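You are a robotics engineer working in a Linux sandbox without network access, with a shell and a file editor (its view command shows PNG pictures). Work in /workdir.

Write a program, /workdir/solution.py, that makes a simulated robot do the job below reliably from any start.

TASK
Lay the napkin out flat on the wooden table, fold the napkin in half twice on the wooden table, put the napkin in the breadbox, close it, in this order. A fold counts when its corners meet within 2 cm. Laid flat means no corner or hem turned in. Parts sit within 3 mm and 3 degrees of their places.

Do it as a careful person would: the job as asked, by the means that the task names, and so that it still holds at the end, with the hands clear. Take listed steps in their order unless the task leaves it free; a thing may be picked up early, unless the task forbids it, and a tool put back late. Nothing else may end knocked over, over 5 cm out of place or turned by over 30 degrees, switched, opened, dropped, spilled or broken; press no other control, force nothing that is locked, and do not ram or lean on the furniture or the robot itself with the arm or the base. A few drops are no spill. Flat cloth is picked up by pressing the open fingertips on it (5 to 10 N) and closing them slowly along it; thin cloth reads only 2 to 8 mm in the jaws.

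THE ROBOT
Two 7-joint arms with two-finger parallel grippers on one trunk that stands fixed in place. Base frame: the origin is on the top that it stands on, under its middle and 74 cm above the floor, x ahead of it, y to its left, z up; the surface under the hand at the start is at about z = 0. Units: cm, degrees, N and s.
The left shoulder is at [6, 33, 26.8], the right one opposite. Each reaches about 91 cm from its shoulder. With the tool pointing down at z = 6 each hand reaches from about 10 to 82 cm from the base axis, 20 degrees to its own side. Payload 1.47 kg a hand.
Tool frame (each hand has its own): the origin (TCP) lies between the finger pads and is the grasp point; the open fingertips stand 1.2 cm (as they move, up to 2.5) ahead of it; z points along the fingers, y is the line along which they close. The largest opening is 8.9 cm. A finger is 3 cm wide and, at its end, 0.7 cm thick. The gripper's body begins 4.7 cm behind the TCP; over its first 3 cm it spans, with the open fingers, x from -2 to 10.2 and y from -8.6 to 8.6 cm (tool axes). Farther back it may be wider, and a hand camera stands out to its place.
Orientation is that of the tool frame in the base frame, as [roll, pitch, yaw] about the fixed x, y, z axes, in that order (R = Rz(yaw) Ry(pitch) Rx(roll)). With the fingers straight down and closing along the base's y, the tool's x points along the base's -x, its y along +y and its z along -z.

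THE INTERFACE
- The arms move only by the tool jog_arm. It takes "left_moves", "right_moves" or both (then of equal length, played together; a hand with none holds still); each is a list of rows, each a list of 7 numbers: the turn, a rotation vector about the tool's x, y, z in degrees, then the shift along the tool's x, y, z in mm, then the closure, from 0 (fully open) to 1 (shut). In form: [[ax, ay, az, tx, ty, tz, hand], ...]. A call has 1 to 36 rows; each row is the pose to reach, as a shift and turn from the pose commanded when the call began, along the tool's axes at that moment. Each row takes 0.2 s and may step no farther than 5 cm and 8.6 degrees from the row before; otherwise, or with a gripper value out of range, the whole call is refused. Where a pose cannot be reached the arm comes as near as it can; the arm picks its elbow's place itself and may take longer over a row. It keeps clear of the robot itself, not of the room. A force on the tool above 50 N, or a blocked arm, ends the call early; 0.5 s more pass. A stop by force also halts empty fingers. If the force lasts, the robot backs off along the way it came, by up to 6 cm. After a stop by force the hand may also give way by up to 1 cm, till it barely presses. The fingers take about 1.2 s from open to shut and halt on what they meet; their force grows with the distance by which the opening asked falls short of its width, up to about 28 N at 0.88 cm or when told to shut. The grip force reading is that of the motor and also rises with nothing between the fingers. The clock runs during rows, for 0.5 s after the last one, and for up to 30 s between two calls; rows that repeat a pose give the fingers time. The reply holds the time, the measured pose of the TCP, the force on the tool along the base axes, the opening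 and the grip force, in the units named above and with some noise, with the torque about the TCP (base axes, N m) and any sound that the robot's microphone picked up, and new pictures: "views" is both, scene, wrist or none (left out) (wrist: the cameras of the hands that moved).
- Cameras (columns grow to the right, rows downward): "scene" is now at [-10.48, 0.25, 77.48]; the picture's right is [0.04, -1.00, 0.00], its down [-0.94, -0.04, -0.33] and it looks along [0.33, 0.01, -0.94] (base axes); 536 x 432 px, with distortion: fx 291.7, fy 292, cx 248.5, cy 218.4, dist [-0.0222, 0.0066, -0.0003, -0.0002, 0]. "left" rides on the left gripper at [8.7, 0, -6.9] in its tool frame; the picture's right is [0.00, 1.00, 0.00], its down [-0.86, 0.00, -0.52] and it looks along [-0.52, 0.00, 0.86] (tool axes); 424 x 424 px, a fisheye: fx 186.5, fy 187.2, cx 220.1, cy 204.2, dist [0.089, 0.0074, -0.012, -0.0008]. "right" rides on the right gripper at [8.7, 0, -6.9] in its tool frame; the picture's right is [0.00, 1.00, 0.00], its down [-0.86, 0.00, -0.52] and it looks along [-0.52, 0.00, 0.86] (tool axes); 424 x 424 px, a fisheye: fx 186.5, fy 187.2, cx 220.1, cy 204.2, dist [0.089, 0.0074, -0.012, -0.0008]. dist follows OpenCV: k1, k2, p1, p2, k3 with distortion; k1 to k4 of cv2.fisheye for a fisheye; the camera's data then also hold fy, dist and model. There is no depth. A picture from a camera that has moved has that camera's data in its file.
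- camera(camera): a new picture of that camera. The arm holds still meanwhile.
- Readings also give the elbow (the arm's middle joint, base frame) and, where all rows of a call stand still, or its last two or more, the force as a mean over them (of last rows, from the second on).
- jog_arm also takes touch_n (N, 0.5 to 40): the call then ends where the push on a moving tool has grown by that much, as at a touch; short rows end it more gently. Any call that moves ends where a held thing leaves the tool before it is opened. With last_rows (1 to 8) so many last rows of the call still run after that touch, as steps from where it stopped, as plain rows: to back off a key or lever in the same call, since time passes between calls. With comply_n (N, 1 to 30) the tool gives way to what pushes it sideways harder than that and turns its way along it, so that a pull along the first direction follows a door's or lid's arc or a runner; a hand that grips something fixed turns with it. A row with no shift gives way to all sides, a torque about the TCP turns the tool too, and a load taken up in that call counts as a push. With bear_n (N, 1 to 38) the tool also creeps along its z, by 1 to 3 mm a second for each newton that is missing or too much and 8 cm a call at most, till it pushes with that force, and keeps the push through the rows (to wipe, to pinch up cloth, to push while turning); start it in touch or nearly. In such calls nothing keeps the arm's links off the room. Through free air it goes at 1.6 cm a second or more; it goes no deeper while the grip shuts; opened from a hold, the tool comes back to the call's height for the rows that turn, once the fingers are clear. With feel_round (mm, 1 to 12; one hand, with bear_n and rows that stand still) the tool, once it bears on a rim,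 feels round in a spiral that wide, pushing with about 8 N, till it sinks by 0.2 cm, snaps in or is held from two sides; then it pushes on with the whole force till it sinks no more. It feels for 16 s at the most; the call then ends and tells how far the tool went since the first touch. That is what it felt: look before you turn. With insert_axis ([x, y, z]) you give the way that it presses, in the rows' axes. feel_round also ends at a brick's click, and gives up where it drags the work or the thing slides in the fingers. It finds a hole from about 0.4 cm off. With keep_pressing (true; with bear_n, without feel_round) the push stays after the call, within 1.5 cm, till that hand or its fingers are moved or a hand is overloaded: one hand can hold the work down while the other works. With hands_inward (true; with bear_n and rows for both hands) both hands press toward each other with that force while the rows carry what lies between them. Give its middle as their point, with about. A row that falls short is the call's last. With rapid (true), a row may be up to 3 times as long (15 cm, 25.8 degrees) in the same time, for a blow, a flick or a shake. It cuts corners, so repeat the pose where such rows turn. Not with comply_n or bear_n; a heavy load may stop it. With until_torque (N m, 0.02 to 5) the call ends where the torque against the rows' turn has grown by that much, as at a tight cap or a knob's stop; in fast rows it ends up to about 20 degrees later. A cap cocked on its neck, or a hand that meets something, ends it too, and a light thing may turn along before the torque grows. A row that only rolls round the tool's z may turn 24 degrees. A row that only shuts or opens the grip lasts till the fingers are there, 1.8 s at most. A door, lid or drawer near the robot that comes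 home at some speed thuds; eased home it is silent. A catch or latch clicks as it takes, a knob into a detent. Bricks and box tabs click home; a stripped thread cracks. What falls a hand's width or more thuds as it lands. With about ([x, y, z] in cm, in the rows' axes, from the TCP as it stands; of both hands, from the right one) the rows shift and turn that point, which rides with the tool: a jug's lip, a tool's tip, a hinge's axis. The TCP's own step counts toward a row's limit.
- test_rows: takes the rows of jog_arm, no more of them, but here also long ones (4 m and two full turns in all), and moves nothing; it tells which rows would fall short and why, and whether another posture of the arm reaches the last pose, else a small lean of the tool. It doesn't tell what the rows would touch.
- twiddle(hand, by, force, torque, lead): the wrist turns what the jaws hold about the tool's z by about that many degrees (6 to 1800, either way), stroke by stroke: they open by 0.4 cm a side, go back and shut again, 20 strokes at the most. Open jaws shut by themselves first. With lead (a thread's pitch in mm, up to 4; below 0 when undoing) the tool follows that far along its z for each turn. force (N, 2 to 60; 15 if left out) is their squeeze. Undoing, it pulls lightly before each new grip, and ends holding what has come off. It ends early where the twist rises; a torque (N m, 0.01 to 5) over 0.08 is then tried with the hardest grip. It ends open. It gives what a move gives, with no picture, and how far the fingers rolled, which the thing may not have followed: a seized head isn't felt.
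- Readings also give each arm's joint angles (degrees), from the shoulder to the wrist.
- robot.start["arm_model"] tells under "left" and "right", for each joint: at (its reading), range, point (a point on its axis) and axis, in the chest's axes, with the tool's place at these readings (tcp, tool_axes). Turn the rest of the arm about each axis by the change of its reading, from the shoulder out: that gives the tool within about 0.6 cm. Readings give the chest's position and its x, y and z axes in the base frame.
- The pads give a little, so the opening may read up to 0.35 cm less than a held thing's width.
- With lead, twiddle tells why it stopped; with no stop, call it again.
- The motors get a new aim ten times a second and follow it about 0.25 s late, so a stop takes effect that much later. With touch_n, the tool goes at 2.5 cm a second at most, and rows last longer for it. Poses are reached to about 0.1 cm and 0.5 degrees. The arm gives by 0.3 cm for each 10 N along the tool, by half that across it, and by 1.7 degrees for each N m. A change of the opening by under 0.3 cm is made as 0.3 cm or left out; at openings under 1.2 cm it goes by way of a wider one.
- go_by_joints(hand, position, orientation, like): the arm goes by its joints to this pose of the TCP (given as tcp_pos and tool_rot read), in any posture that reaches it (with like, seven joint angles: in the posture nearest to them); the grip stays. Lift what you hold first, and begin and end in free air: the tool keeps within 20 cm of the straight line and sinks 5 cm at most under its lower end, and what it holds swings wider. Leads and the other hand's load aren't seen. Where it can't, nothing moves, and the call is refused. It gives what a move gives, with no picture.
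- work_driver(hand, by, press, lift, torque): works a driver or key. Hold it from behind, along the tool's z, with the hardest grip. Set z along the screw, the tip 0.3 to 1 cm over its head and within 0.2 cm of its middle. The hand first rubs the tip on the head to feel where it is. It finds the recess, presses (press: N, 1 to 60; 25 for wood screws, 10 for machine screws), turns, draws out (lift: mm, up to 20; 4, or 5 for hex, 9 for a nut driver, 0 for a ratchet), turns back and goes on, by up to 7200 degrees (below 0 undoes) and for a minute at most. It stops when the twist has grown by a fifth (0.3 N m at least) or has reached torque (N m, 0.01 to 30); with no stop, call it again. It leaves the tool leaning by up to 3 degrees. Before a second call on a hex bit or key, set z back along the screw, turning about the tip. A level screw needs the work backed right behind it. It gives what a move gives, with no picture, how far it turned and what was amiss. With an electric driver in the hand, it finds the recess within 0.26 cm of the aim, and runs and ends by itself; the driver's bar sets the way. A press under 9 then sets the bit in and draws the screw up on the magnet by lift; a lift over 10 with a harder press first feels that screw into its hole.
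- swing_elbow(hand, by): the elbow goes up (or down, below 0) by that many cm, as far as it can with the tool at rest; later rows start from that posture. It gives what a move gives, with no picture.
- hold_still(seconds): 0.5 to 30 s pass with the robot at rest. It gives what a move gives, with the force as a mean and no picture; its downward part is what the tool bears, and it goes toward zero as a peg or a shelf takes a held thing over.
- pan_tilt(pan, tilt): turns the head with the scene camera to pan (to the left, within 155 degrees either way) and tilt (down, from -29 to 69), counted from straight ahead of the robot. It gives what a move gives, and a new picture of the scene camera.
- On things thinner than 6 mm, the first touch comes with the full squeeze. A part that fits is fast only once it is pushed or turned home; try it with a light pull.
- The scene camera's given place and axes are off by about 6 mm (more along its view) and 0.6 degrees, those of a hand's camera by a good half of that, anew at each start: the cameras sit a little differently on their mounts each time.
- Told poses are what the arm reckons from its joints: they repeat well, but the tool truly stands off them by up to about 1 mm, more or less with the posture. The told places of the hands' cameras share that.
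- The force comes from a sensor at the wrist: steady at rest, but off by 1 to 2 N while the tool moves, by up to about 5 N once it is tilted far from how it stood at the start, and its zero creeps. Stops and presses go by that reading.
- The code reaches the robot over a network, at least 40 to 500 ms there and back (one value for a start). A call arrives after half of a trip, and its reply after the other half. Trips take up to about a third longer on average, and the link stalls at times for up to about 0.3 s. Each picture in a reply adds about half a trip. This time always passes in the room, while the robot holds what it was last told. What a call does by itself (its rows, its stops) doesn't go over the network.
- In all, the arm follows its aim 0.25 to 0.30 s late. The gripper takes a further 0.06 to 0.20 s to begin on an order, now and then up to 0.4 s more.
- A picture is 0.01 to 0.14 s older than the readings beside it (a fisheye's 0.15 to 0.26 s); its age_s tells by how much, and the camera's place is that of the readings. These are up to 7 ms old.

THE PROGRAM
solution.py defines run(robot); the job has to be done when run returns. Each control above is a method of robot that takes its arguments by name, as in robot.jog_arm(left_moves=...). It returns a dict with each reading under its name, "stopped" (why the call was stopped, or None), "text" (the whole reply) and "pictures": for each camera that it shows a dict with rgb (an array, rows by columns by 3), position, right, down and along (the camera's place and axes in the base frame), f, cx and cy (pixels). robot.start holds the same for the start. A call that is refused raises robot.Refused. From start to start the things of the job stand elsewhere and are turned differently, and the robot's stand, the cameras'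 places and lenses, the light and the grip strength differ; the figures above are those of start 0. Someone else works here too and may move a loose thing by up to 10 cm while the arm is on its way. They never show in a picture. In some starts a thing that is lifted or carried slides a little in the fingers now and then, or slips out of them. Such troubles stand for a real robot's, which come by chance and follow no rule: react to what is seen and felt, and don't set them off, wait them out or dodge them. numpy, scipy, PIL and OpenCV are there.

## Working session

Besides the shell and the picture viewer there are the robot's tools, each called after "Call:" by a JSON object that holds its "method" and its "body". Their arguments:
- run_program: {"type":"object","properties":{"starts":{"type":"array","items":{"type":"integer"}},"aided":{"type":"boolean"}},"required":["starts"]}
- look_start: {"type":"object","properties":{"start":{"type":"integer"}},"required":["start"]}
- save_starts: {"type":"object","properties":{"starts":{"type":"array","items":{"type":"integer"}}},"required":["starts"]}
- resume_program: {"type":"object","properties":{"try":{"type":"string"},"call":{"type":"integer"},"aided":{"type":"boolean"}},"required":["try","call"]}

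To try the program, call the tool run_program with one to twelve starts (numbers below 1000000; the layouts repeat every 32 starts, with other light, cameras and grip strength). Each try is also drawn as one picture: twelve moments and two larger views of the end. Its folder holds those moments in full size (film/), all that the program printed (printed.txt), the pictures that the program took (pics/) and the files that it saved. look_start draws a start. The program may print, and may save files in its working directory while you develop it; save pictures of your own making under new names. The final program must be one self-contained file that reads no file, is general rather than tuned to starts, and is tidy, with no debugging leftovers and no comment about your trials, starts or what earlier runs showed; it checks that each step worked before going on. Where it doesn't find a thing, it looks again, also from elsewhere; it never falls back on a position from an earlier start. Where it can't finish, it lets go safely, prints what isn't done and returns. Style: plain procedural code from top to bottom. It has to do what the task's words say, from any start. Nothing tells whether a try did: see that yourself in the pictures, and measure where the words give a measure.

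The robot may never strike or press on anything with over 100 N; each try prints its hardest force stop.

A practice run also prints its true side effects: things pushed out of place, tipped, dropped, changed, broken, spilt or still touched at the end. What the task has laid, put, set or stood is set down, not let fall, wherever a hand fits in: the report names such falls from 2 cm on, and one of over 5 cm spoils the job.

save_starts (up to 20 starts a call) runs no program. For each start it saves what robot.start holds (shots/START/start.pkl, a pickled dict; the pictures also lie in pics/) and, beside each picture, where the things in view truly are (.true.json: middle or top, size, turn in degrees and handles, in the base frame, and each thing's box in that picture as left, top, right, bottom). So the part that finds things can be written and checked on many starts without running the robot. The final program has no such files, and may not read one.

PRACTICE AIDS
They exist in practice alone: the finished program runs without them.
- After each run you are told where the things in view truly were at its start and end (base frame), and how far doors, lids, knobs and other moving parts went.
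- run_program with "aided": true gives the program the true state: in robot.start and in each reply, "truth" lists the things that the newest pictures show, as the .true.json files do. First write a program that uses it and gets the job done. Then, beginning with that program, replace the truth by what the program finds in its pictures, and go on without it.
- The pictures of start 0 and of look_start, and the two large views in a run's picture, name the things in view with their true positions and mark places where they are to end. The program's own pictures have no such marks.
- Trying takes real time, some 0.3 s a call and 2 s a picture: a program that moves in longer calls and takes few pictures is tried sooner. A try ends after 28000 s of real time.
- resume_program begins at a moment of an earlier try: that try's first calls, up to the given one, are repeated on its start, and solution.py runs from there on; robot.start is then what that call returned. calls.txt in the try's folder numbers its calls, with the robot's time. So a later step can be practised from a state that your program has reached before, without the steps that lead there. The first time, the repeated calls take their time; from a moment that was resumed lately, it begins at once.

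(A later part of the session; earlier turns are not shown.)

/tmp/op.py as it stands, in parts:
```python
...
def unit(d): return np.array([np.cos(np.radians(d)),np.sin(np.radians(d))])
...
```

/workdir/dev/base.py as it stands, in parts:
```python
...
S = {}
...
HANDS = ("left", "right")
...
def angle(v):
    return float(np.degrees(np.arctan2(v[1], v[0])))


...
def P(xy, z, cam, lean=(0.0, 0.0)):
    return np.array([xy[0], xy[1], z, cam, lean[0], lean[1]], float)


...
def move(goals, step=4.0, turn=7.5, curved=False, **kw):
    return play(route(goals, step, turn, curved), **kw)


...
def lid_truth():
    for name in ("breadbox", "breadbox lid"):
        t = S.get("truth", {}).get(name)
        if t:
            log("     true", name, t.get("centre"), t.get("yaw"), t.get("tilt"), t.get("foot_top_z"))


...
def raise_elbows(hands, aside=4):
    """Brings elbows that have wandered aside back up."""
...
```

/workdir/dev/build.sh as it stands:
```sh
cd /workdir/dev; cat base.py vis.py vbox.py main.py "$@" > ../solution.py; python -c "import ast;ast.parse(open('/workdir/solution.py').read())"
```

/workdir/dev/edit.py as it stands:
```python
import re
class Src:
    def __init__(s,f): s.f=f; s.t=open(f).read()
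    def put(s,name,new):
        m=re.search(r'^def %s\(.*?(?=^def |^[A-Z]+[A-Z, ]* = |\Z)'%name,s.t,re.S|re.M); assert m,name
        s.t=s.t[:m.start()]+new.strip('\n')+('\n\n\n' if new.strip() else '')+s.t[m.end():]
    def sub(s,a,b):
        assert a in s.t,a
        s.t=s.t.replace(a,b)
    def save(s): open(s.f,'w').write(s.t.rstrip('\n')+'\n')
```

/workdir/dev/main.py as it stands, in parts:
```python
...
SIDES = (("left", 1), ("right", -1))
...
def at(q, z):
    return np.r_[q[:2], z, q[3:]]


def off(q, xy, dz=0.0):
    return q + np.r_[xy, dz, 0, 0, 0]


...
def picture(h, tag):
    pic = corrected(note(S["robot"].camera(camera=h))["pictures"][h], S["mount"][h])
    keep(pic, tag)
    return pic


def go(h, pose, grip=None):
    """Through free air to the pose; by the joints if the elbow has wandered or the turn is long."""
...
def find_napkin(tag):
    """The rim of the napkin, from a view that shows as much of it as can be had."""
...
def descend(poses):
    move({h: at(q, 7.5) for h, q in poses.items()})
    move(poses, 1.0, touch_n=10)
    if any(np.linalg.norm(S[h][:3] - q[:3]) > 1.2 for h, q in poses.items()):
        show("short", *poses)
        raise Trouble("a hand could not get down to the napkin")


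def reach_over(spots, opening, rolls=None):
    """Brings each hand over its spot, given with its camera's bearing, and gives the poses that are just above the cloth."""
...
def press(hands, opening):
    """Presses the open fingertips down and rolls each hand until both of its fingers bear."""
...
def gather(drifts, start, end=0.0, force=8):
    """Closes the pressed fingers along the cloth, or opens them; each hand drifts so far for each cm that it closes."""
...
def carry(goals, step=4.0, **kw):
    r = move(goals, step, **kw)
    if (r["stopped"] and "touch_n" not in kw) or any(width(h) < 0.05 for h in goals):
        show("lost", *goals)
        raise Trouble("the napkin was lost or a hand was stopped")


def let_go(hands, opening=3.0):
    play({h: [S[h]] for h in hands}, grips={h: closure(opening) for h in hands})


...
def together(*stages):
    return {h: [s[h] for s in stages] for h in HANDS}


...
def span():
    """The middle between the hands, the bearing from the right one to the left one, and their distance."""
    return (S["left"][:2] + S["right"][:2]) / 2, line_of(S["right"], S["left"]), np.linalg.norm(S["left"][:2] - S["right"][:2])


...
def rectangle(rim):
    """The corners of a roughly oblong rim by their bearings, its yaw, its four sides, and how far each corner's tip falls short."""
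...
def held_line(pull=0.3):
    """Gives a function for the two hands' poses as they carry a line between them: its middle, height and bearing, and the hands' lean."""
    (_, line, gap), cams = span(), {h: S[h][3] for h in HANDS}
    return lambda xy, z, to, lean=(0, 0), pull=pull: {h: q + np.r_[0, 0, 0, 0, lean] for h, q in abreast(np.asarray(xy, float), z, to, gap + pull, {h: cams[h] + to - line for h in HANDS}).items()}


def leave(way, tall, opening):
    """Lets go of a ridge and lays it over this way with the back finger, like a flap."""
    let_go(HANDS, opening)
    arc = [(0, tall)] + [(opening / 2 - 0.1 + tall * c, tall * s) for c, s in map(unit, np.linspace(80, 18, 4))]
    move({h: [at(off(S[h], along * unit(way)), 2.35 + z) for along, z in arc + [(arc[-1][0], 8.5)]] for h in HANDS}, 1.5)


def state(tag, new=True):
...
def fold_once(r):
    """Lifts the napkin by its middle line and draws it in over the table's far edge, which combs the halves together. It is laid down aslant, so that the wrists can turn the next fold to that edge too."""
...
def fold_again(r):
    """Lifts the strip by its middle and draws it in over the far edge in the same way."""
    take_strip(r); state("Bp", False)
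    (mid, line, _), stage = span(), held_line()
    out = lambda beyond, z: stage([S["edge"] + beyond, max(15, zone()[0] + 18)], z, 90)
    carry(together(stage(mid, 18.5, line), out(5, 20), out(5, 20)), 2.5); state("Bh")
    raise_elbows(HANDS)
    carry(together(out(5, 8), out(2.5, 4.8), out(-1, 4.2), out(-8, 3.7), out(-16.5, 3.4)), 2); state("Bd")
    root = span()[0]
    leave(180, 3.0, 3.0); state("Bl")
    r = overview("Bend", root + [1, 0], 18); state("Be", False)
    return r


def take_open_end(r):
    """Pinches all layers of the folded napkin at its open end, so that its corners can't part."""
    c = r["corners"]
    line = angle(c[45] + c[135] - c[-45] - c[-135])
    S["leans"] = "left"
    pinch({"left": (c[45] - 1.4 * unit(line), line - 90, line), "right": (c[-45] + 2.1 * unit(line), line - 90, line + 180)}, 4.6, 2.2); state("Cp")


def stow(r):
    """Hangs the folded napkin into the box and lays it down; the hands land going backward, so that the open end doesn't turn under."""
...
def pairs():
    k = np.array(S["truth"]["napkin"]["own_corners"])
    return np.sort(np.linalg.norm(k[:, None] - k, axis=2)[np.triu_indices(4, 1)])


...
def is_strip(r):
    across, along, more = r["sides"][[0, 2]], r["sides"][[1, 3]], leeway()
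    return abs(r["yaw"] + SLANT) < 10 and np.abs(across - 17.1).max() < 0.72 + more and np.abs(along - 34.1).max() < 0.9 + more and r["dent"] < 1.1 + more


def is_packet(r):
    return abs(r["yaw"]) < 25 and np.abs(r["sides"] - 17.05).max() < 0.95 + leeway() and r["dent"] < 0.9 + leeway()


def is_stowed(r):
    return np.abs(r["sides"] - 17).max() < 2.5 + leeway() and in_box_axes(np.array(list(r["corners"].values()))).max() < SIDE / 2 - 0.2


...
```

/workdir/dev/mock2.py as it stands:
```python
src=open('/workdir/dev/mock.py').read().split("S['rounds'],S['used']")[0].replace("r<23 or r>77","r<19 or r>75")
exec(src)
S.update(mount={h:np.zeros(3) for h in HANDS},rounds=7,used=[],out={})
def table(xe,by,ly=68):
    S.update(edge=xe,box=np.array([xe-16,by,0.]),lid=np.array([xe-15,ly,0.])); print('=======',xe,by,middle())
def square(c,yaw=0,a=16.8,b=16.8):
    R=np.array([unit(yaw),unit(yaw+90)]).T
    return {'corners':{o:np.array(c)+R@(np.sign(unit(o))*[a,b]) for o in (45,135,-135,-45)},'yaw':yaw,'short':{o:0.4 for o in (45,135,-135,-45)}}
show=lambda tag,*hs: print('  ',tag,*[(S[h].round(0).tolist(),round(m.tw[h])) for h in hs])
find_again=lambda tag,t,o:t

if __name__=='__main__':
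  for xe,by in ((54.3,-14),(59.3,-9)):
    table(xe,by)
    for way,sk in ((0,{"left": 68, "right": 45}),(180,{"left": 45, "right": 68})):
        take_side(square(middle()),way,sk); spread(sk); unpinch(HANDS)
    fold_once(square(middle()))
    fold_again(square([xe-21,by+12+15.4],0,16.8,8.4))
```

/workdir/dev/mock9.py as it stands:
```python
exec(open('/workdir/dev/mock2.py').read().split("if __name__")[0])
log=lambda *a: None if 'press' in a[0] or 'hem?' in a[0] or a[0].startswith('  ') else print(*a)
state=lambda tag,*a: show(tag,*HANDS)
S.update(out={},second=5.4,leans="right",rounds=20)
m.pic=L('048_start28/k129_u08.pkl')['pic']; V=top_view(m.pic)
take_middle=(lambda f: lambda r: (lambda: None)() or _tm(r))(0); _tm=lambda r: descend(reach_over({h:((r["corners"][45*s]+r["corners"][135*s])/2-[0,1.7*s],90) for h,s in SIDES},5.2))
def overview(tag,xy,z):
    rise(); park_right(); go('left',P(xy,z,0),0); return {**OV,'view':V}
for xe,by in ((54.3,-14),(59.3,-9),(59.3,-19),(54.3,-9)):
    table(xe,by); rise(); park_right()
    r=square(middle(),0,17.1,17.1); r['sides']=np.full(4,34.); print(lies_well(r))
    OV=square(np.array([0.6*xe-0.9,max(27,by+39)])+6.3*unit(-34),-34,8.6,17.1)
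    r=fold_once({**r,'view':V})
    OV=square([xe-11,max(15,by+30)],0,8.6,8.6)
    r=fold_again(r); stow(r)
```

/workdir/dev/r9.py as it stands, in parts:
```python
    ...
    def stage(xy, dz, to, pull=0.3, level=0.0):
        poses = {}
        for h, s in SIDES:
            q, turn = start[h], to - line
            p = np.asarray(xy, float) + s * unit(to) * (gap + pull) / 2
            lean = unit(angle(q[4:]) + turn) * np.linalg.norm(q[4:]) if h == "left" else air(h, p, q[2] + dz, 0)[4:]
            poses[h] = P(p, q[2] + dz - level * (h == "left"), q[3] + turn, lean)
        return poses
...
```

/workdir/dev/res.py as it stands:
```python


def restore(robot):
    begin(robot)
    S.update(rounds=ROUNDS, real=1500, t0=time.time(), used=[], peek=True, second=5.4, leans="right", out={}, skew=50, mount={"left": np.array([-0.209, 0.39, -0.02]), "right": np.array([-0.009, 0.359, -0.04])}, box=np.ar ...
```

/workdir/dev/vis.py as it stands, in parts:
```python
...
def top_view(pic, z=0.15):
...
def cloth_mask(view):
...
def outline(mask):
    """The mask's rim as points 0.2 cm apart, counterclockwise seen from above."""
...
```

View /workdir/runs/055_start0/film.png

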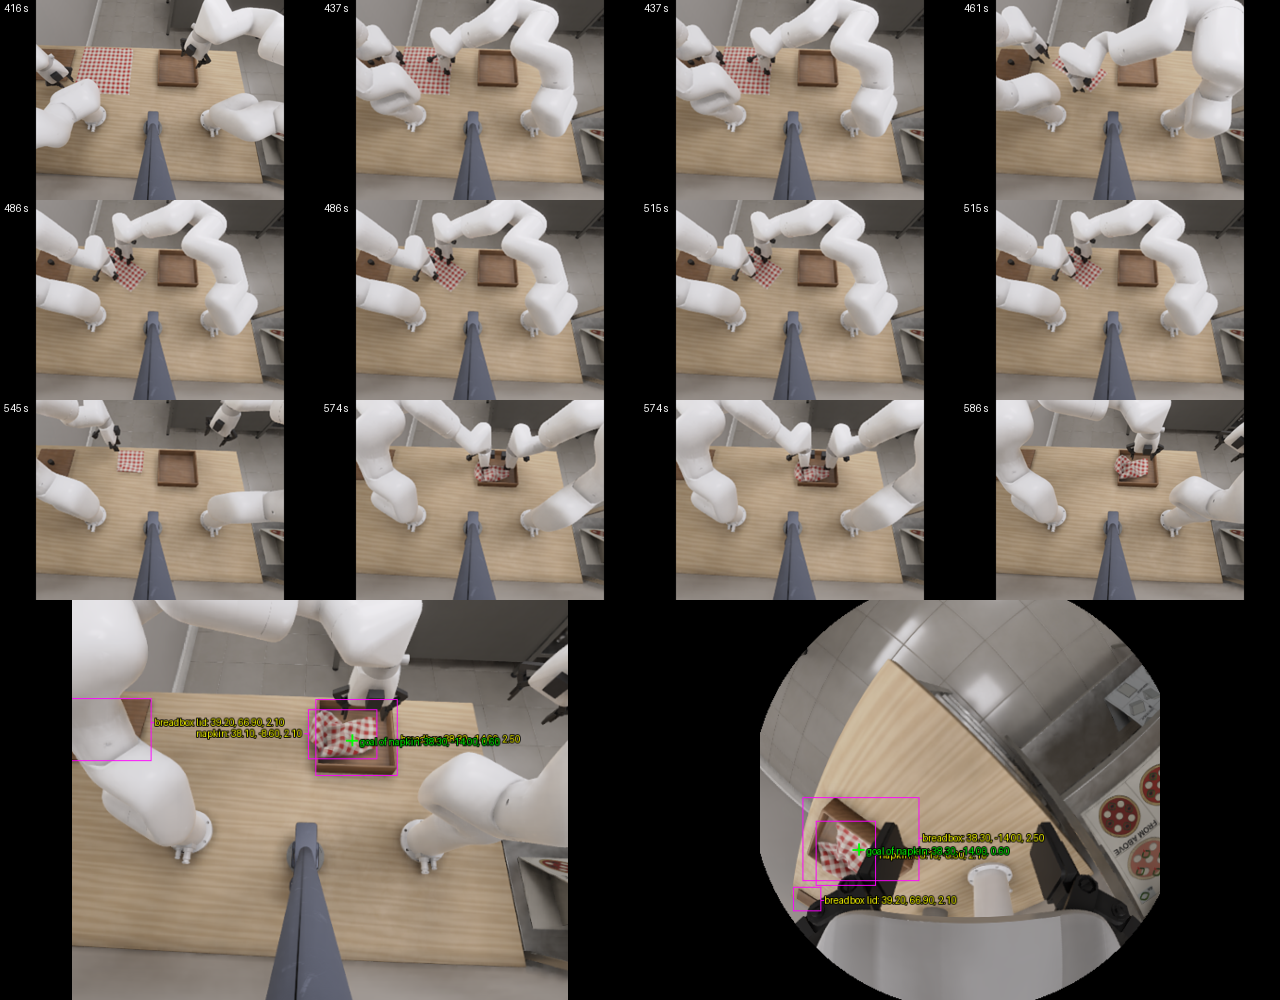

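```bash
cd /workdir/runs; for d in 053_start0 054_start0 054_start8 054_start14 054_start16 054_start18 054_start21; do echo "== $d"; grep -h -E "== (Bh|Bd|Be|Cp|Ch|Cd|Ce)|root" $d/log.txt | cut -c1-150; done; cat ../dev/raw.py
```

```text
== 053_start0
  == Bh call 47 w 0.28 0.36 k0 [57.5  8.2  1. ] rel0 [[1.1, 0.2, 0.6], [1.4, -0.4, 0.4], [-1.0, -0.1, 1.4]] top 18.8 max 2.6
  == Bd call 49 w 0.28 0.36 k0 [52.   8.   0.1] rel0 [[-0.3, -0.2, 0.1], [0.0, -0.7, 0.1], [-1.5, -0.6, 0.0]] top 3.8 max 1.6
  == Be call 58 w 8.88 8.88 k0 [52.1  8.   0.1] rel0 [[-0.3, -0.2, 0.1], [0.0, -0.7, 0.1], [-1.5, -0.6, 0.0]] top 1.5 max 1.6
   root 13.92
  == Cp call 69 w 0.31 0.73 k0 [52.5  8.3  0.1] rel0 [[-0.2, -0.1, 0.2], [-0.7, -1.2, 0.1], [-1.5, -0.6, 0.0]] top 2.2 max 1.6
  == Ch call 71 w 0.28 0.56 k0 [ 56.6 -21.2   0.1] rel0 [[0.8, 1.2, 0.4], [0.5, 0.1, 1.3], [-0.5, 0.2, 0.6]] top 18.2 max 1.7
  == Cd call 73 w 0.28 0.59 k0 [ 48.8 -20.8   0.8] rel0 [[-0.3, 0.4, 0.1], [-0.7, -0.5, 0.3], [-0.3, 0.0, -0.1]] top 3.5 max 1.0
  == Ce call 80 w 8.88 8.85 k0 [ 48.8 -20.8   0.8] rel0 [[-0.3, 0.5, 0.1], [-0.7, -0.5, 0.2], [-0.3, 0.0, -0.1]] top 2.4 max 1.1
== 054_start0
  == Bh call 218 w 0.28 0.36 k0 [57.1  7.8  2. ] rel0 [[1.8, 0.8, -0.3], [0.8, 0.1, -0.4], [0.0, 0.4, -0.7]] top 18.8 max 2.0
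  == Bd call 220 w 0.28 0.36 k0 [50.7  7.4  0.1] rel0 [[1.1, 0.9, 0.1], [0.9, 0.1, 0.0], [1.3, 0.5, 0.0]] top 3.7 max 1.4
  == Be call 229 w 8.68 8.88 k0 [50.7  7.4  0.1] rel0 [[1.1, 0.9, 0.1], [0.9, 0.1, 0.0], [1.4, 0.5, 0.0]] top 2.1 max 1.5
   root 13.95
  == Cp call 240 w 0.56 0.56 k0 [50.6  7.4  0.1] rel0 [[1.0, 0.8, 0.1], [0.9, 0.0, 0.0], [1.3, 0.5, 0.0]] top 2.6 max 1.4
  == Ch call 242 w 0.48 0.36 k0 [ 56.2 -20.3   0.8] rel0 [[2.0, -0.5, 1.0], [0.8, -0.6, 0.3], [0.0, -0.3, 0.1]] top 18.8 max 2.3
  == Cd call 244 w 0.48 0.36 k0 [ 48.5 -20.9   0.7] rel0 [[-1.0, 0.4, 0.4], [-0.2, -0.2, 0.1], [0.1, -0.1, 0.1]] top 3.7 max 1.2
  == Ce call 251 w 8.85 8.88 k0 [ 48.5 -20.9   0.7] rel0 [[-1.0, 0.4, 0.4], [-0.2, -0.2, 0.1], [0.1, -0.1, 0.1]] top 2.4 max 1.2
== 054_start8
  == Bh call 195 w 0.4 0.36 k0 [64.8 13.9  1.7] rel0 [[1.6, 0.9, 0.8], [-0.5, -0.2, 1.5], [-0.2, 0.2, 0.0]] top 19.1 max 2.5
  == Bd call 197 w 0.4 0.36 k0 [56.9 13.5  0.5] rel0 [[0.2, 0.3, 0.5], [-1.4, -0.9, -0.4], [0.2, 0.0, -0.1]] top 4.0 max 2.2
  == Be call 205 w 8.88 8.84 k0 [56.9 13.5  0.5] rel0 [[0.1, 0.3, 0.6], [-1.4, -0.9, -0.4], [0.2, 0.0, -0.1]] top 2.1 max 2.2
   root 13.99
  == Cp call 216 w 0.32 1.12 k0 [56.9 13.6  0.5] rel0 [[0.2, 0.4, 0.6], [-1.4, -0.9, -0.4], [0.1, -0.1, -0.1]] top 2.5 max 2.3
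  == Ch call 218 w 0.32 1.08 k0 [ 63.8 -16.    2.3] rel0 [[1.5, 1.0, -0.1], [-0.9, 2.1, -1.3], [0.1, 0.0, -0.9]] top 18.6 max 2.9
  == Cd call 220 w 0.32 1.08 k0 [ 53.3 -15.8   1.2] rel0 [[0.1, 0.4, 0.6], [0.4, 0.0, -0.3], [0.3, -0.4, -0.1]] top 3.6 max 1.1
  == Ce call 227 w 8.88 8.84 k0 [ 53.3 -15.8   1.3] rel0 [[-0.5, 0.4, 0.7], [0.4, 0.0, -0.4], [0.4, -0.4, -0.1]] top 2.1 max 1.5
== 054_start14
  == Bh call 180 w 0.41 0.32 k0 [58.2  6.   2.5] rel0 [[0.0, 1.0, -1.2], [-1.4, 0.9, -1.3], [-2.7, 1.3, -0.9]] top 18.7 max 3.1
  == Bd call 182 w 0.41 0.32 k0 [50.4  5.1  0.6] rel0 [[0.5, 0.2, -0.2], [0.4, 0.4, -0.4], [0.5, 0.6, -0.5]] top 3.9 max 0.9
  == Be call 191 w 8.88 8.88 k0 [50.4  5.1  0.6] rel0 [[0.5, 0.2, -0.3], [0.4, 0.4, -0.5], [0.5, 0.5, -0.5]] top 2.2 max 0.9
   root 13.63
  == Cp call 201 w 0.65 1.05 k0 [50.8  5.4  0.7] rel0 [[0.4, 0.0, -0.4], [0.2, 0.2, -0.5], [0.3, 0.3, -0.6]] top 2.9 max 0.7
  == Ch call 203 w 0.59 1.05 k0 [ 59.  -24.2   2.3] rel0 [[-0.9, 3.1, -2.1], [-1.7, 3.1, -1.8], [-3.0, 0.7, -1.7]] top 19.1 max 4.0
  == Cd call 205 w 0.59 1.05 k0 [ 47.3 -25.1   0.9] rel0 [[2.1, 3.3, 1.8], [2.1, 2.7, 1.2], [1.7, 0.5, -0.2]] top 4.1 max 4.3
  == Ce call 212 w 8.88 8.88 k0 [ 47.3 -25.1   0.9] rel0 [[2.1, 3.3, 1.8], [2.1, 2.7, 1.2], [1.7, 0.5, -0.2]] top 2.7 max 4.3
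== 054_start16
  == Bh call 164 w 0.25 0.31 k0 [58.  11.9  2.5] rel0 [[1.2, 1.7, -0.8], [2.6, 1.7, -1.2], [3.2, 1.9, 0.3]] top 18.6 max 3.7
  == Bd call 166 w 0.25 0.37 k0 [50.9 12.   0.1] rel0 [[0.7, 1.1, 0.0], [1.3, 0.7, 0.0], [1.3, 1.0, 0.6]] top 3.5 max 1.7
  == Be call 174 w 8.87 8.83 k0 [50.9 12.   0.1] rel0 [[0.7, 1.1, 0.0], [1.3, 0.7, 0.0], [1.3, 1.1, 0.6]] top 2.0 max 1.8
   root 14.17
  == Cp call 186 w 0.53 0.65 k0 [50.8 11.9  0.1] rel0 [[0.7, 1.1, 0.0], [1.4, 0.7, 0.0], [1.4, 1.1, 0.6]] top 2.6 max 1.9
  == Ch call 188 w 0.43 0.37 k0 [ 57.6 -19.7   3.9] rel0 [[1.8, 1.5, -0.7], [1.6, 3.3, -1.5], [1.6, 4.2, -0.8]] top 18.9 max 4.6
  == Cd call 190 w 0.43 0.37 k0 [ 45.3 -19.8   0.7] rel0 [[1.2, 0.9, 0.2], [1.4, 2.4, 0.1], [1.5, 2.6, 0.6]] top 3.7 max 3.1
  == Ce call 197 w 8.83 8.87 k0 [ 45.4 -19.8   0.7] rel0 [[1.2, 0.9, 0.2], [1.7, 2.5, 0.1], [1.6, 2.8, 0.8]] top 2.6 max 3.3
== 054_start18
  == Bh call 163 w 0.36 0.49 k0 [63.7 13.8  1.9] rel0 [[0.4, -0.4, -0.8], [1.6, -0.7, -0.2], [1.8, -0.1, 0.8]] top 19.1 max 2.1
  == Bd call 165 w 0.36 0.56 k0 [56.6 12.3  0.1] rel0 [[0.5, 0.0, 0.1], [0.1, -0.3, 0.2], [-0.4, 0.6, 1.1]] top 4.1 max 1.5
  == Be call 173 w 8.88 8.88 k0 [56.6 12.3  0.1] rel0 [[0.5, 0.0, 0.1], [0.1, -0.3, 0.2], [-0.4, 0.6, 1.2]] top 1.5 max 1.5
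   root 13.62
  == Cp call 184 w 0.59 0.53 k0 [56.5 12.4  0.1] rel0 [[0.6, 0.0, 0.1], [0.1, -0.4, 0.2], [-0.3, 0.6, 1.2]] top 2.5 max 1.5
  == Ch call 186 w 0.33 0.36 k0 [ 62.3 -14.8   0.2] rel0 [[0.4, -0.1, -0.2], [0.9, -0.4, 0.3], [1.4, -1.1, 2.3]] top 18.4 max 2.9
  == Cd call 188 w 0.33 0.36 k0 [ 53.8 -14.9   0.7] rel0 [[0.4, 0.0, 0.1], [0.1, -0.2, 0.1], [-2.9, -0.3, 0.9]] top 3.8 max 3.4
  == Ce call 195 w 6.44 8.84 k0 [ 53.8 -14.9   0.7] rel0 [[0.4, 0.0, 0.1], [0.1, -0.2, 0.1], [-2.9, -0.3, 0.9]] top 2.4 max 3.4
== 054_start21
  == Bh call 197 w 0.31 0.36 k0 [56.4  8.5  1.7] rel0 [[1.5, 0.3, 0.4], [1.2, -0.8, -1.5], [-0.2, -2.0, 0.8]] top 18.6 max 2.9
  == Bd call 199 w 0.31 0.39 k0 [51.2  7.8  0.1] rel0 [[0.9, 0.1, 0.7], [2.6, -1.3, 0.0], [-0.4, -2.4, 0.1]] top 3.9 max 3.2
  == Be call 208 w 8.88 8.88 k0 [51.2  7.8  0.1] rel0 [[1.0, 0.1, 0.6], [2.6, -1.3, 0.0], [-0.4, -2.4, 0.0]] top 1.8 max 3.2
   root 15.35
  == Cp call 220 w 0.31 0.92 k0 [51.3  7.8  0.1] rel0 [[1.0, 0.1, 0.7], [2.6, -1.4, 0.0], [-0.4, -2.4, 0.0]] top 2.4 max 3.2
  == Ch call 222 w 0.28 0.81 k0 [ 56.1 -23.5   2.8] rel0 [[3.2, -2.2, 2.0], [2.8, -3.2, -0.8], [1.4, -2.7, 2.1]] top 19.7 max 4.4
  == Cd call 224 w 0.28 0.81 k0 [ 49.4 -24.2   0.7] rel0 [[-1.4, 0.2, 0.6], [0.0, -2.1, 2.2], [-1.6, -2.9, 0.1]] top 3.3 max 3.3
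  == Ce call 231 w 8.88 8.88 k0 [ 48.8 -24.4   0.7] rel0 [[-1.4, 0.2, 0.3], [0.6, -2.2, 0.9], [-1.5, -2.9, 0.0]] top 2.6 max 3.3
exec(open('/workdir/dev/tools.py').read())
import sys
# raw.py out cols crop(x0,y0,x1,y1) scale files...
out,cols,crop,scale=sys.argv[1],int(sys.argv[2]),[int(a) for a in sys.argv[3].split(',')],float(sys.argv[4])
ims=[]
for f in sys.argv[5:]:
    d=pickle.load(open(f,'rb')); im=d['pic']['rgb'][crop[1]:crop[3],crop[0]:crop[2]]
    im=cv2.resize(im,None,fx=scale,fy=scale,interpolation=cv2.INTER_CUBIC)
    t=(d['truth'] or {}).get('napkin')
    if t:
        u,v,ok=project(d['pic'],t['own_corners'])
        for a,b in zip(u,v): cv2.circle(im,(int((a-crop[0])*scale),int((b-crop[1])*scale)),4,(0,0,255),1)
    cv2.putText(im,f.split('/')[-2].split('_')[-1]+' '+f.split('/')[-1][:-4],(3,14),0,0.5,(0,255,255),1); ims.append(im)
save(out,grid(ims,cols))
```

```bash
cd /workdir; python dev/raw.py /tmp/a.png 4 60,40,380,340 1 $(for s in 14 16 18; do ls runs/054_start$s/k*_Cp.pkl runs/054_start$s/k*_Ch.pkl runs/054_start$s/k*_Cd.pkl runs/054_start$s/k*_Cend.pkl; done)
```

```text
(no output)
```

View /tmp/a.png

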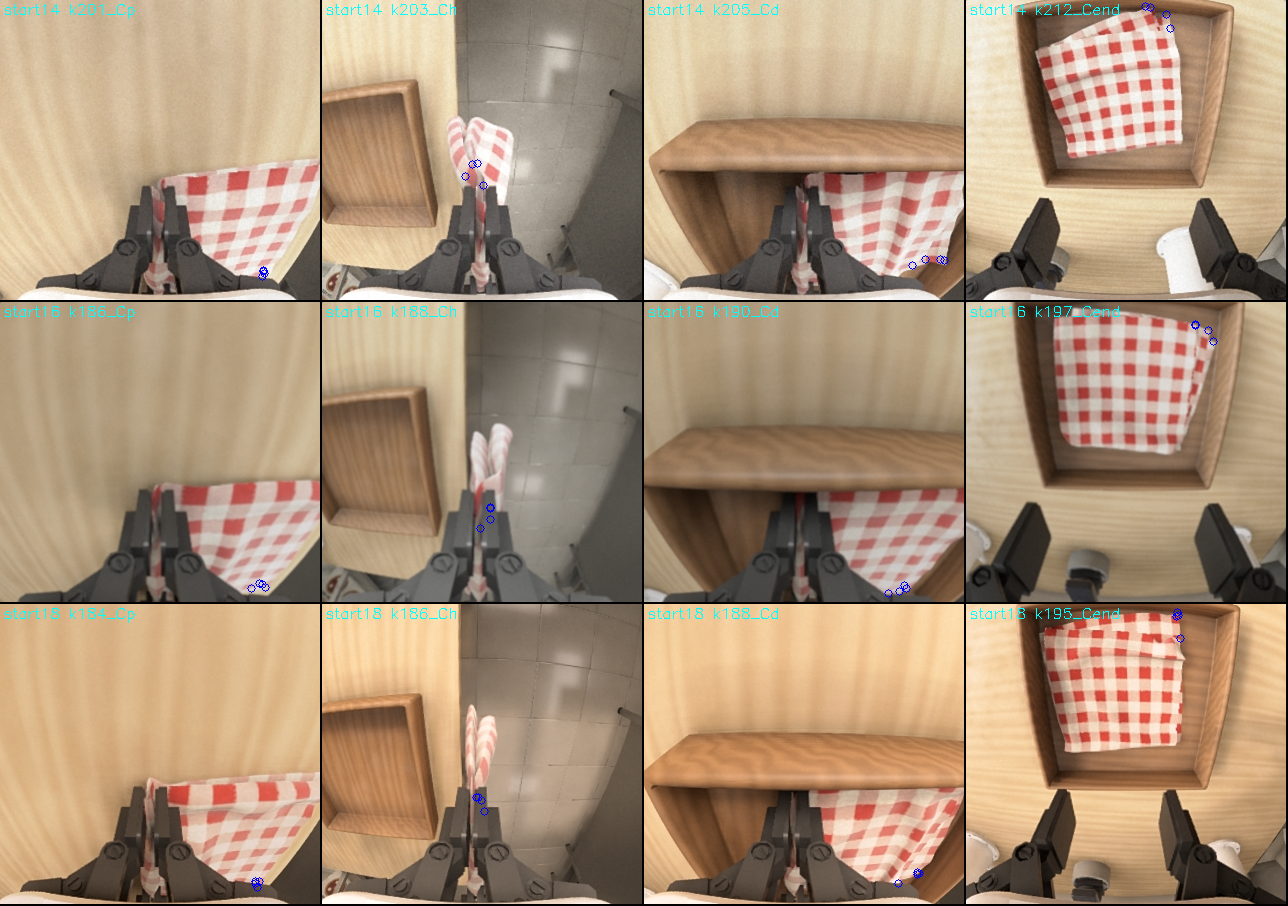

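```bash
cd /workdir/dev; cat > /tmp/e3.py <<'EOF'
from edit import Src
s=Src('main.py')
s.put('take_open_end','''def take_open_end(r, bite, floor=0.0):
    """Takes the folded napkin by its open end, so that its corners can't part: one finger pins it while the other pushes all four hems up from the bare top."""
    c, opening = r["corners"], bite + 1.2
    line = angle(c[45] + c[135] - c[-45] - c[-135])
    out, S["leans"] = unit(line - 90), "left"
    ends = {"left": c[45] - 1.4 * unit(line), "right": c[-45] + 1.6 * unit(line)}
    descend(reach_over({h: (ends[h] + (opening / 2 - bite) * out, line - 90 + 90 * s) for h, s in SIDES}, opening, dict.fromkeys(HANDS, 3 * out)))
    press(HANDS, opening)
    gather(dict.fromkeys(HANDS, -0.48 * out), opening); state("Cp"); picture("right", "CpR")
''')
s.put('leave','''def leave(way, tall, opening, floor=0.0):
    """Lets go of a ridge and lays it over this way with the back finger, like a flap."""
    let_go(HANDS, opening); state("open")
    arc = [(0, tall)] + [(opening / 2 - 0.1 + tall * c, tall * s) for c, s in map(unit, np.linspace(80, 18, 4))]
    move({h: [at(off(S[h], along * unit(way)), floor + 2.35 + z) for along, z in arc + [(arc[-1][0], 8.5)]] for h in HANDS}, 1.5)
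''')
s.put('stow','''def stow(r, bite=4.0):
    """Hangs the folded napkin into the box and lays it down toward the far wall."""
    take_open_end(r, bite)
    (mid, line, _), stage, long = span(), held_line(0.1), 17 - bite
    box, yaw = S["box"][:2], S["box"][2]
    past = lambda s, z: stage(box + s * unit(yaw), z + 2.9, yaw + 90)
    carry(together(stage(mid + unit(line + 90), S["left"][2] + 4, line)), 1.5); state("Cu"); picture("right", "CuR")
    carry(together(stage(mid + 8 * unit(line + 90), long + 3, line), stage(mid + 8 * unit(line + 90), long + 9, line), past(-7.5, long + 6), past(-7.5, long + 6), past(-7.5, long + 6)), 2.5); state("Ch")
    raise_elbows(HANDS)
    carry(together(past(-8.3, long + 0.5), past(-6.5, long - 1), past(long - 10.5, 3), past(long - 9, 0.8)), 1.5); state("Cd")
    leave(yaw, bite - 1.2, 2.0, 0.6)
    go("left", P(box - [4, 0], 19, 0), 0)
    pic = picture("left", "Cend"); state("Ce", False); lid_truth()
    return rectangle(outline(cloth_mask(top_view(pic, 1.0))))
''')
s.sub('out(-8, 3.7), out(-16.5, 3.4))','out(-8, 3.7), out(-18, 3.4))')
s.save()
EOF
PYTHONPATH=/workdir/dev python /tmp/e3.py; cat > r18.py <<'EOF'


def run(robot):
    restore(robot)
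    S["peek"] = False
    r = rectangle(find_napkin("u")["rim"])
    r = fold_once(r); log("strip", is_strip(r))
    r = fold_again(r); log("packet", is_packet(r))
    S["peek"] = True
    state("Be", False)
    for bite in (4.0, 3.2, 5.0):
        r = stow(r, bite); log("stowed", bite, is_stowed(r))
        if pairs()[5] > 5 or time.time() - S["t0"] > 930:
            break
EOF
sh build.sh; cd /tmp/m; python /workdir/dev/mock9.py 2>&1 | cut -c1-160 | sed -n 12,22p; cd /workdir/dev; sh build.sh res.py r18.py; head -5 ../runs/055_start0/calls.txt | cut -c1-150; tail -3 ../runs/055_start0/calls.txt | cut -c1-150
```

```text
   open ([36.0, 23.0, 3.0, 90.0, 0.0, 0.0], 108) ([36.0, 9.0, 3.0, -90.0, -0.0, -8.0], -144)
   Bl ([32.0, 23.0, 11.0, 90.0, 0.0, 0.0], 111) ([32.0, 9.0, 11.0, -90.0, -0.0, -8.0], -148)
   Be ([37.0, 16.0, 18.0, 0.0, -0.0, 0.0], 29) ([44.0, -30.0, 22.0, -45.0, 0.0, 0.0], -50)
   gathered ([48.0, 23.0, 3.0, 90.0, 3.0, 9.0], 103) ([48.0, 9.0, 3.0, -90.0, 3.0, 0.0], -135)
   Cp ([48.0, 23.0, 3.0, 90.0, 3.0, 9.0], 103) ([48.0, 9.0, 3.0, -90.0, 3.0, 0.0], -135)
   Cu ([47.0, 23.0, 7.0, 90.0, 0.0, 8.0], 103) ([47.0, 9.0, 7.0, -90.0, 0.0, 0.0], -136)
   Ch ([31.0, -7.0, 22.0, 90.0, -0.0, 9.0], 148) ([31.0, -21.0, 22.0, -90.0, 0.0, -0.0], -116)
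   Cd ([42.0, -7.0, 4.0, 90.0, -0.0, 9.0], 138) ([42.0, -21.0, 4.0, -90.0, 0.0, 0.0], -108)
   open ([42.0, -7.0, 4.0, 90.0, -0.0, 9.0], 138) ([42.0, -21.0, 4.0, -90.0, 0.0, 0.0], -108)
   Ce ([34.0, -14.0, 19.0, -0.0, 0.0, 0.0], 59) ([36.0, -54.0, 22.0, -45.0, 0.0, 0.0], -10)
======= 59.3 -9 [41.5 25. ]
1 1.9 s jog_arm
2 5.9 s go_by_joints
3 9.1 s go_by_joints
4 9.4 s camera
5 9.9 s camera
264 582.4 s jog_arm
265 585.6 s jog_arm
266 585.9 s camera
```

Call:
{"method": "resume_program", "body": {"try": "035_start0", "call": 185, "aided": true}}

```text
start 0: the program ran to its end; ended at 625 s after 100 calls; force stops 0; side effects: none; picture: runs/056_start0/film.png
truly, at the start (base frame, cm): napkin middle [7.6, 58.5, 1.8], its own corners [[5.6, 62.8, 0.1], [13.8, 66.0, 1.2], [14.9, 55.0, 0.4], [-1.5, 51.3, 0.1]], 27% lying open; wooden table top [15.3, 16.0, 0.0], turned -90.0 degrees; breadbox inside top [38.3, -14.0, 0.6], turned 90.0 degrees; breadbox lid middle [39.3, 58.0, 2.1], turned 90.0 degrees; breadbox middle [38.3, -14.0, 2.5], turned 90.0 degrees
truly, at the end (base frame, cm): napkin middle [37.4, -13.6, 1.0], its own corners [[45.9, -21.1, 0.7], [45.9, -21.4, 0.7], [45.8, -21.6, 0.8], [44.8, -20.1, 0.7]], 24% lying open; wooden table top [15.3, 16.0, 0.0], turned -90.0 degrees; breadbox inside top [38.3, -14.0, 0.6], turned 90.0 degrees; breadbox lid middle [39.2, 66.9, 2.1], turned 90.0 degrees; breadbox middle [38.3, -14.0, 2.5], turned 90.0 degrees
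```

```bash
cd /workdir/runs/056_start0; grep -v "servo\|aim\|true b" log.txt | cut -c1-175 | sed -n '/Aend/,$p'; cd /workdir; python dev/raw.py /tmp/a.png 5 100,90,340,330 1.05 $(ls runs/056_start0/k*_Bend.pkl runs/056_start0/k*_C*.pkl runs/056_start0/k*_open.pkl | sort)
```

```text
[Aend] call=23 t=468.5 real=230
     napkin [[35.3, 4.1, 0.1], [54.1, 33.0, 0.1], [54.5, 33.2, 0.1], [35.5, 5.0, 0.2]] 0.51 0.8 apart [ 0.4  0.9 33.6 34.  34.5 34.9]
   rect {45: [54.2, 32.7], 135: [40.0, 42.1], -135: [21.3, 13.8], -45: [35.5, 4.2]} yaw -34 sides [17.  33.9 17.2 34.1] short [ 0.5  0.2 -0.   0.3] area 581 dent 0.3
strip True
   spots {'left': array([31.98870024, 26.9170362 ]), 'right': array([43.45505565, 19.39477248])} -33.3
     press left 0.19 z 2.40 right -0.47 z 2.57
     press left -0.04 z 2.38 right -0.15 z 2.57
[gathered] call=32 t=488.7 real=279
     left [ 32.3  26.8   2.7 146.8  -0.5   0.3] force=[-1.5, -0.4, 9.5] moment=[-0.1, -0.09, 0.02] grip_width=2.69 elbow=[5.71, 32.7, 56.59]
     right [ 43.5  19.6   2.8 -33.3   6.8  -4.4] force=[-0.1, 0.2, 8.6] moment=[0.07, -0.12, 0.0] grip_width=2.72 elbow=[22.31, -13.51, 42.19]
  == true hover w 5.4 5.4 off [-0.24 -0.82] along [-1.7 -1.4 -1.6 -1.4] across [ 15.8 -16.3 -16.6  15. ]
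     press left 0.49 z 2.37 right -0.48 z 2.54
     press left -0.18 z 2.36 right -0.30 z 2.54
[gathered] call=41 t=509.9 real=385
     left [ 32.4  27.1   2.6 146.8  -0.3   0.2] force=[-0.3, -0.7, 5.0] moment=[-0.03, -0.2, 0.02] grip_width=0.28 elbow=[5.92, 32.49, 56.61]
     right [ 43.6  19.9   2.9 -32.9   7.2  -4.7] force=[-0.3, -0.8, 8.1] moment=[-0.04, -0.08, 0.0] grip_width=0.81 elbow=[22.5, -13.39, 42.01]
[Bend] call=51 t=534.4 real=519
     napkin [[50.5, 7.9, 0.1], [50.3, 7.7, 0.2], [50.4, 7.2, 0.2], [49.0, 7.7, 0.1]] 0.25 2.2 apart [0.3 0.5 0.7 1.3 1.5 1.5]
   rect {45: [50.4, 24.4], 135: [33.4, 24.4], -135: [32.8, 7.3], -45: [50.4, 7.2]} yaw 0 sides [17.  17.1 17.6 17.2] short [ 0.   1.  -0.1  0.5] area 294 dent 0.9
packet True
  == Be call 51 w 8.85 8.88 k0 [50.5  7.9  0.1] rel0 [[-0.2, -0.2, 0.1], [-0.1, -0.7, 0.1], [-1.5, -0.2, 0.0]] top 2.2 max 1.5
     press left -0.21 z 2.53 right -0.19 z 2.38
[gathered] call=58 t=552.1 real=572
     left [46.8 22.8  2.8 89.2  2.5  8.9] force=[0.7, -1.6, 9.3] moment=[-0.03, -0.14, 0.05] grip_width=0.67 elbow=[17.61, 30.19, 54.09]
     right [ 46.7   9.1   2.8 -90.9   2.8  -0.3] force=[1.3, 0.9, 5.7] moment=[0.12, -0.04, 0.0] grip_width=0.48 elbow=[21.7, -17.4, 46.69]
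  == Cp call 59 w 0.67 0.48 k0 [46.6  8.1  0.2] rel0 [[0.0, -0.1, 0.5], [0.1, -0.7, 0.7], [2.0, 1.0, 0.1]] top 2.7 max 2.6
  == Cu call 62 w 0.67 0.48 k0 [45.4  7.9  3.8] rel0 [[0.0, -0.2, 0.5], [0.1, -0.8, 0.7], [1.7, 1.4, 0.9]] top 6.0 max 2.7
  == Ch call 65 w 0.67 0.48 k0 [ 30.8 -21.3  19.3] rel0 [[0.0, -0.2, 0.5], [0.1, -0.8, 0.7], [1.6, 1.3, 0.9]] top 21.5 max 2.6
  == Cd call 67 w 0.67 0.48 k0 [ 42.2 -21.2   1.2] rel0 [[0.0, -0.2, 0.5], [0.1, -0.8, 0.7], [1.9, 2.0, 1.1]] top 3.4 max 3.4
  == open call 69 w 1.96 1.96 k0 [ 42.1 -21.1   1.5] rel0 [[0.9, -0.2, 0.1], [0.9, -0.9, 0.3], [2.8, 1.8, -0.2]] top 3.2 max 3.3
  == Ce call 74 w 8.85 8.88 k0 [ 45.7 -20.6   0.7] rel0 [[0.5, -0.5, 0.8], [0.6, -1.1, 1.0], [-0.2, 0.4, 0.0]] top 3.0 max 2.0
   rect {45: [45.2, -4.5], 135: [27.7, -5.3], -135: [28.4, -22.8], -45: [46.2, -21.9]} yaw 3 sides [17.5 17.5 17.9 17.4] short [ 0.1  1.1  0.3 -0. ] area 307 dent 1.5
stowed 4.0 True
     press left -1.18 z 3.22 right -0.38 z 3.11
     press left -0.34 z 3.21 right -0.55 z 3.11
     press left -0.21 z 3.21 right 0.30 z 3.12
[gathered] call=83 t=599.3 real=852
     left [42.5 -6.4  3.4 93.1  0.7  9.1] force=[1.4, 0.6, 7.5] moment=[-0.08, -0.07, 0.01] grip_width=0.53 elbow=[20.81, 22.9, 50.6]
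     right [ 43.4 -20.4   3.3 -87.3   3.7  -0.1] force=[2.1, -0.8, 8.6] moment=[0.09, 0.05, -0.01] grip_width=1.2 elbow=[15.8, -30.5, 54.8]
  == Cp call 84 w 0.53 1.2 k0 [ 43.7 -20.8   1.4] rel0 [[0.1, -0.4, 0.3], [-0.8, -1.1, 2.1], [1.0, 0.9, -0.8]] top 3.5 max 4.0
  == Cu call 87 w 0.48 1.15 k0 [ 44.8 -20.8   1.1] rel0 [[-2.3, -0.5, 4.1], [-3.2, -1.0, 6.1], [-0.3, 0.4, -0.4]] top 7.2 max 7.3
  == Ch call 90 w 0.48 1.15 k0 [ 44.8 -20.8   1.1] rel0 [[-13.6, -0.4, 19.6], [-14.5, -0.8, 21.8], [-0.3, 0.4, -0.4]] top 22.9 max 26.4
   elbow right 4.1 -> 4.1 dt 1.6 [ 0.  0. -0. -0.  0.  0.] None
  == Cd call 93 w 0.48 1.15 k0 [ 45.9 -20.9   0.7] rel0 [[-2.5, -0.2, 1.0], [-3.2, -0.6, 3.2], [-1.3, 0.7, 0.0]] top 3.9 max 4.6
  == open call 95 w 1.99 1.96 k0 [ 46.2 -20.9   0.7] rel0 [[-2.4, -0.3, 1.1], [-2.6, -0.6, 2.7], [-1.4, 0.8, 0.0]] top 3.4 max 3.8
  == Ce call 100 w 8.85 8.88 k0 [ 45.9 -21.1   0.7] rel0 [[0.0, -0.3, 0.0], [-0.1, -0.5, 0.1], [-1.1, 1.0, 0.0]] top 2.8 max 1.8
   rect {45: [44.3, -4.2], 135: [27.6, -5.1], -135: [28.2, -22.8], -45: [46.0, -21.6]} yaw 5 sides [16.7 17.7 17.8 17.5] short [ 0.3  0.7 -0.6  0.3] area 305 dent 0.7
stowed 3.2 True
```

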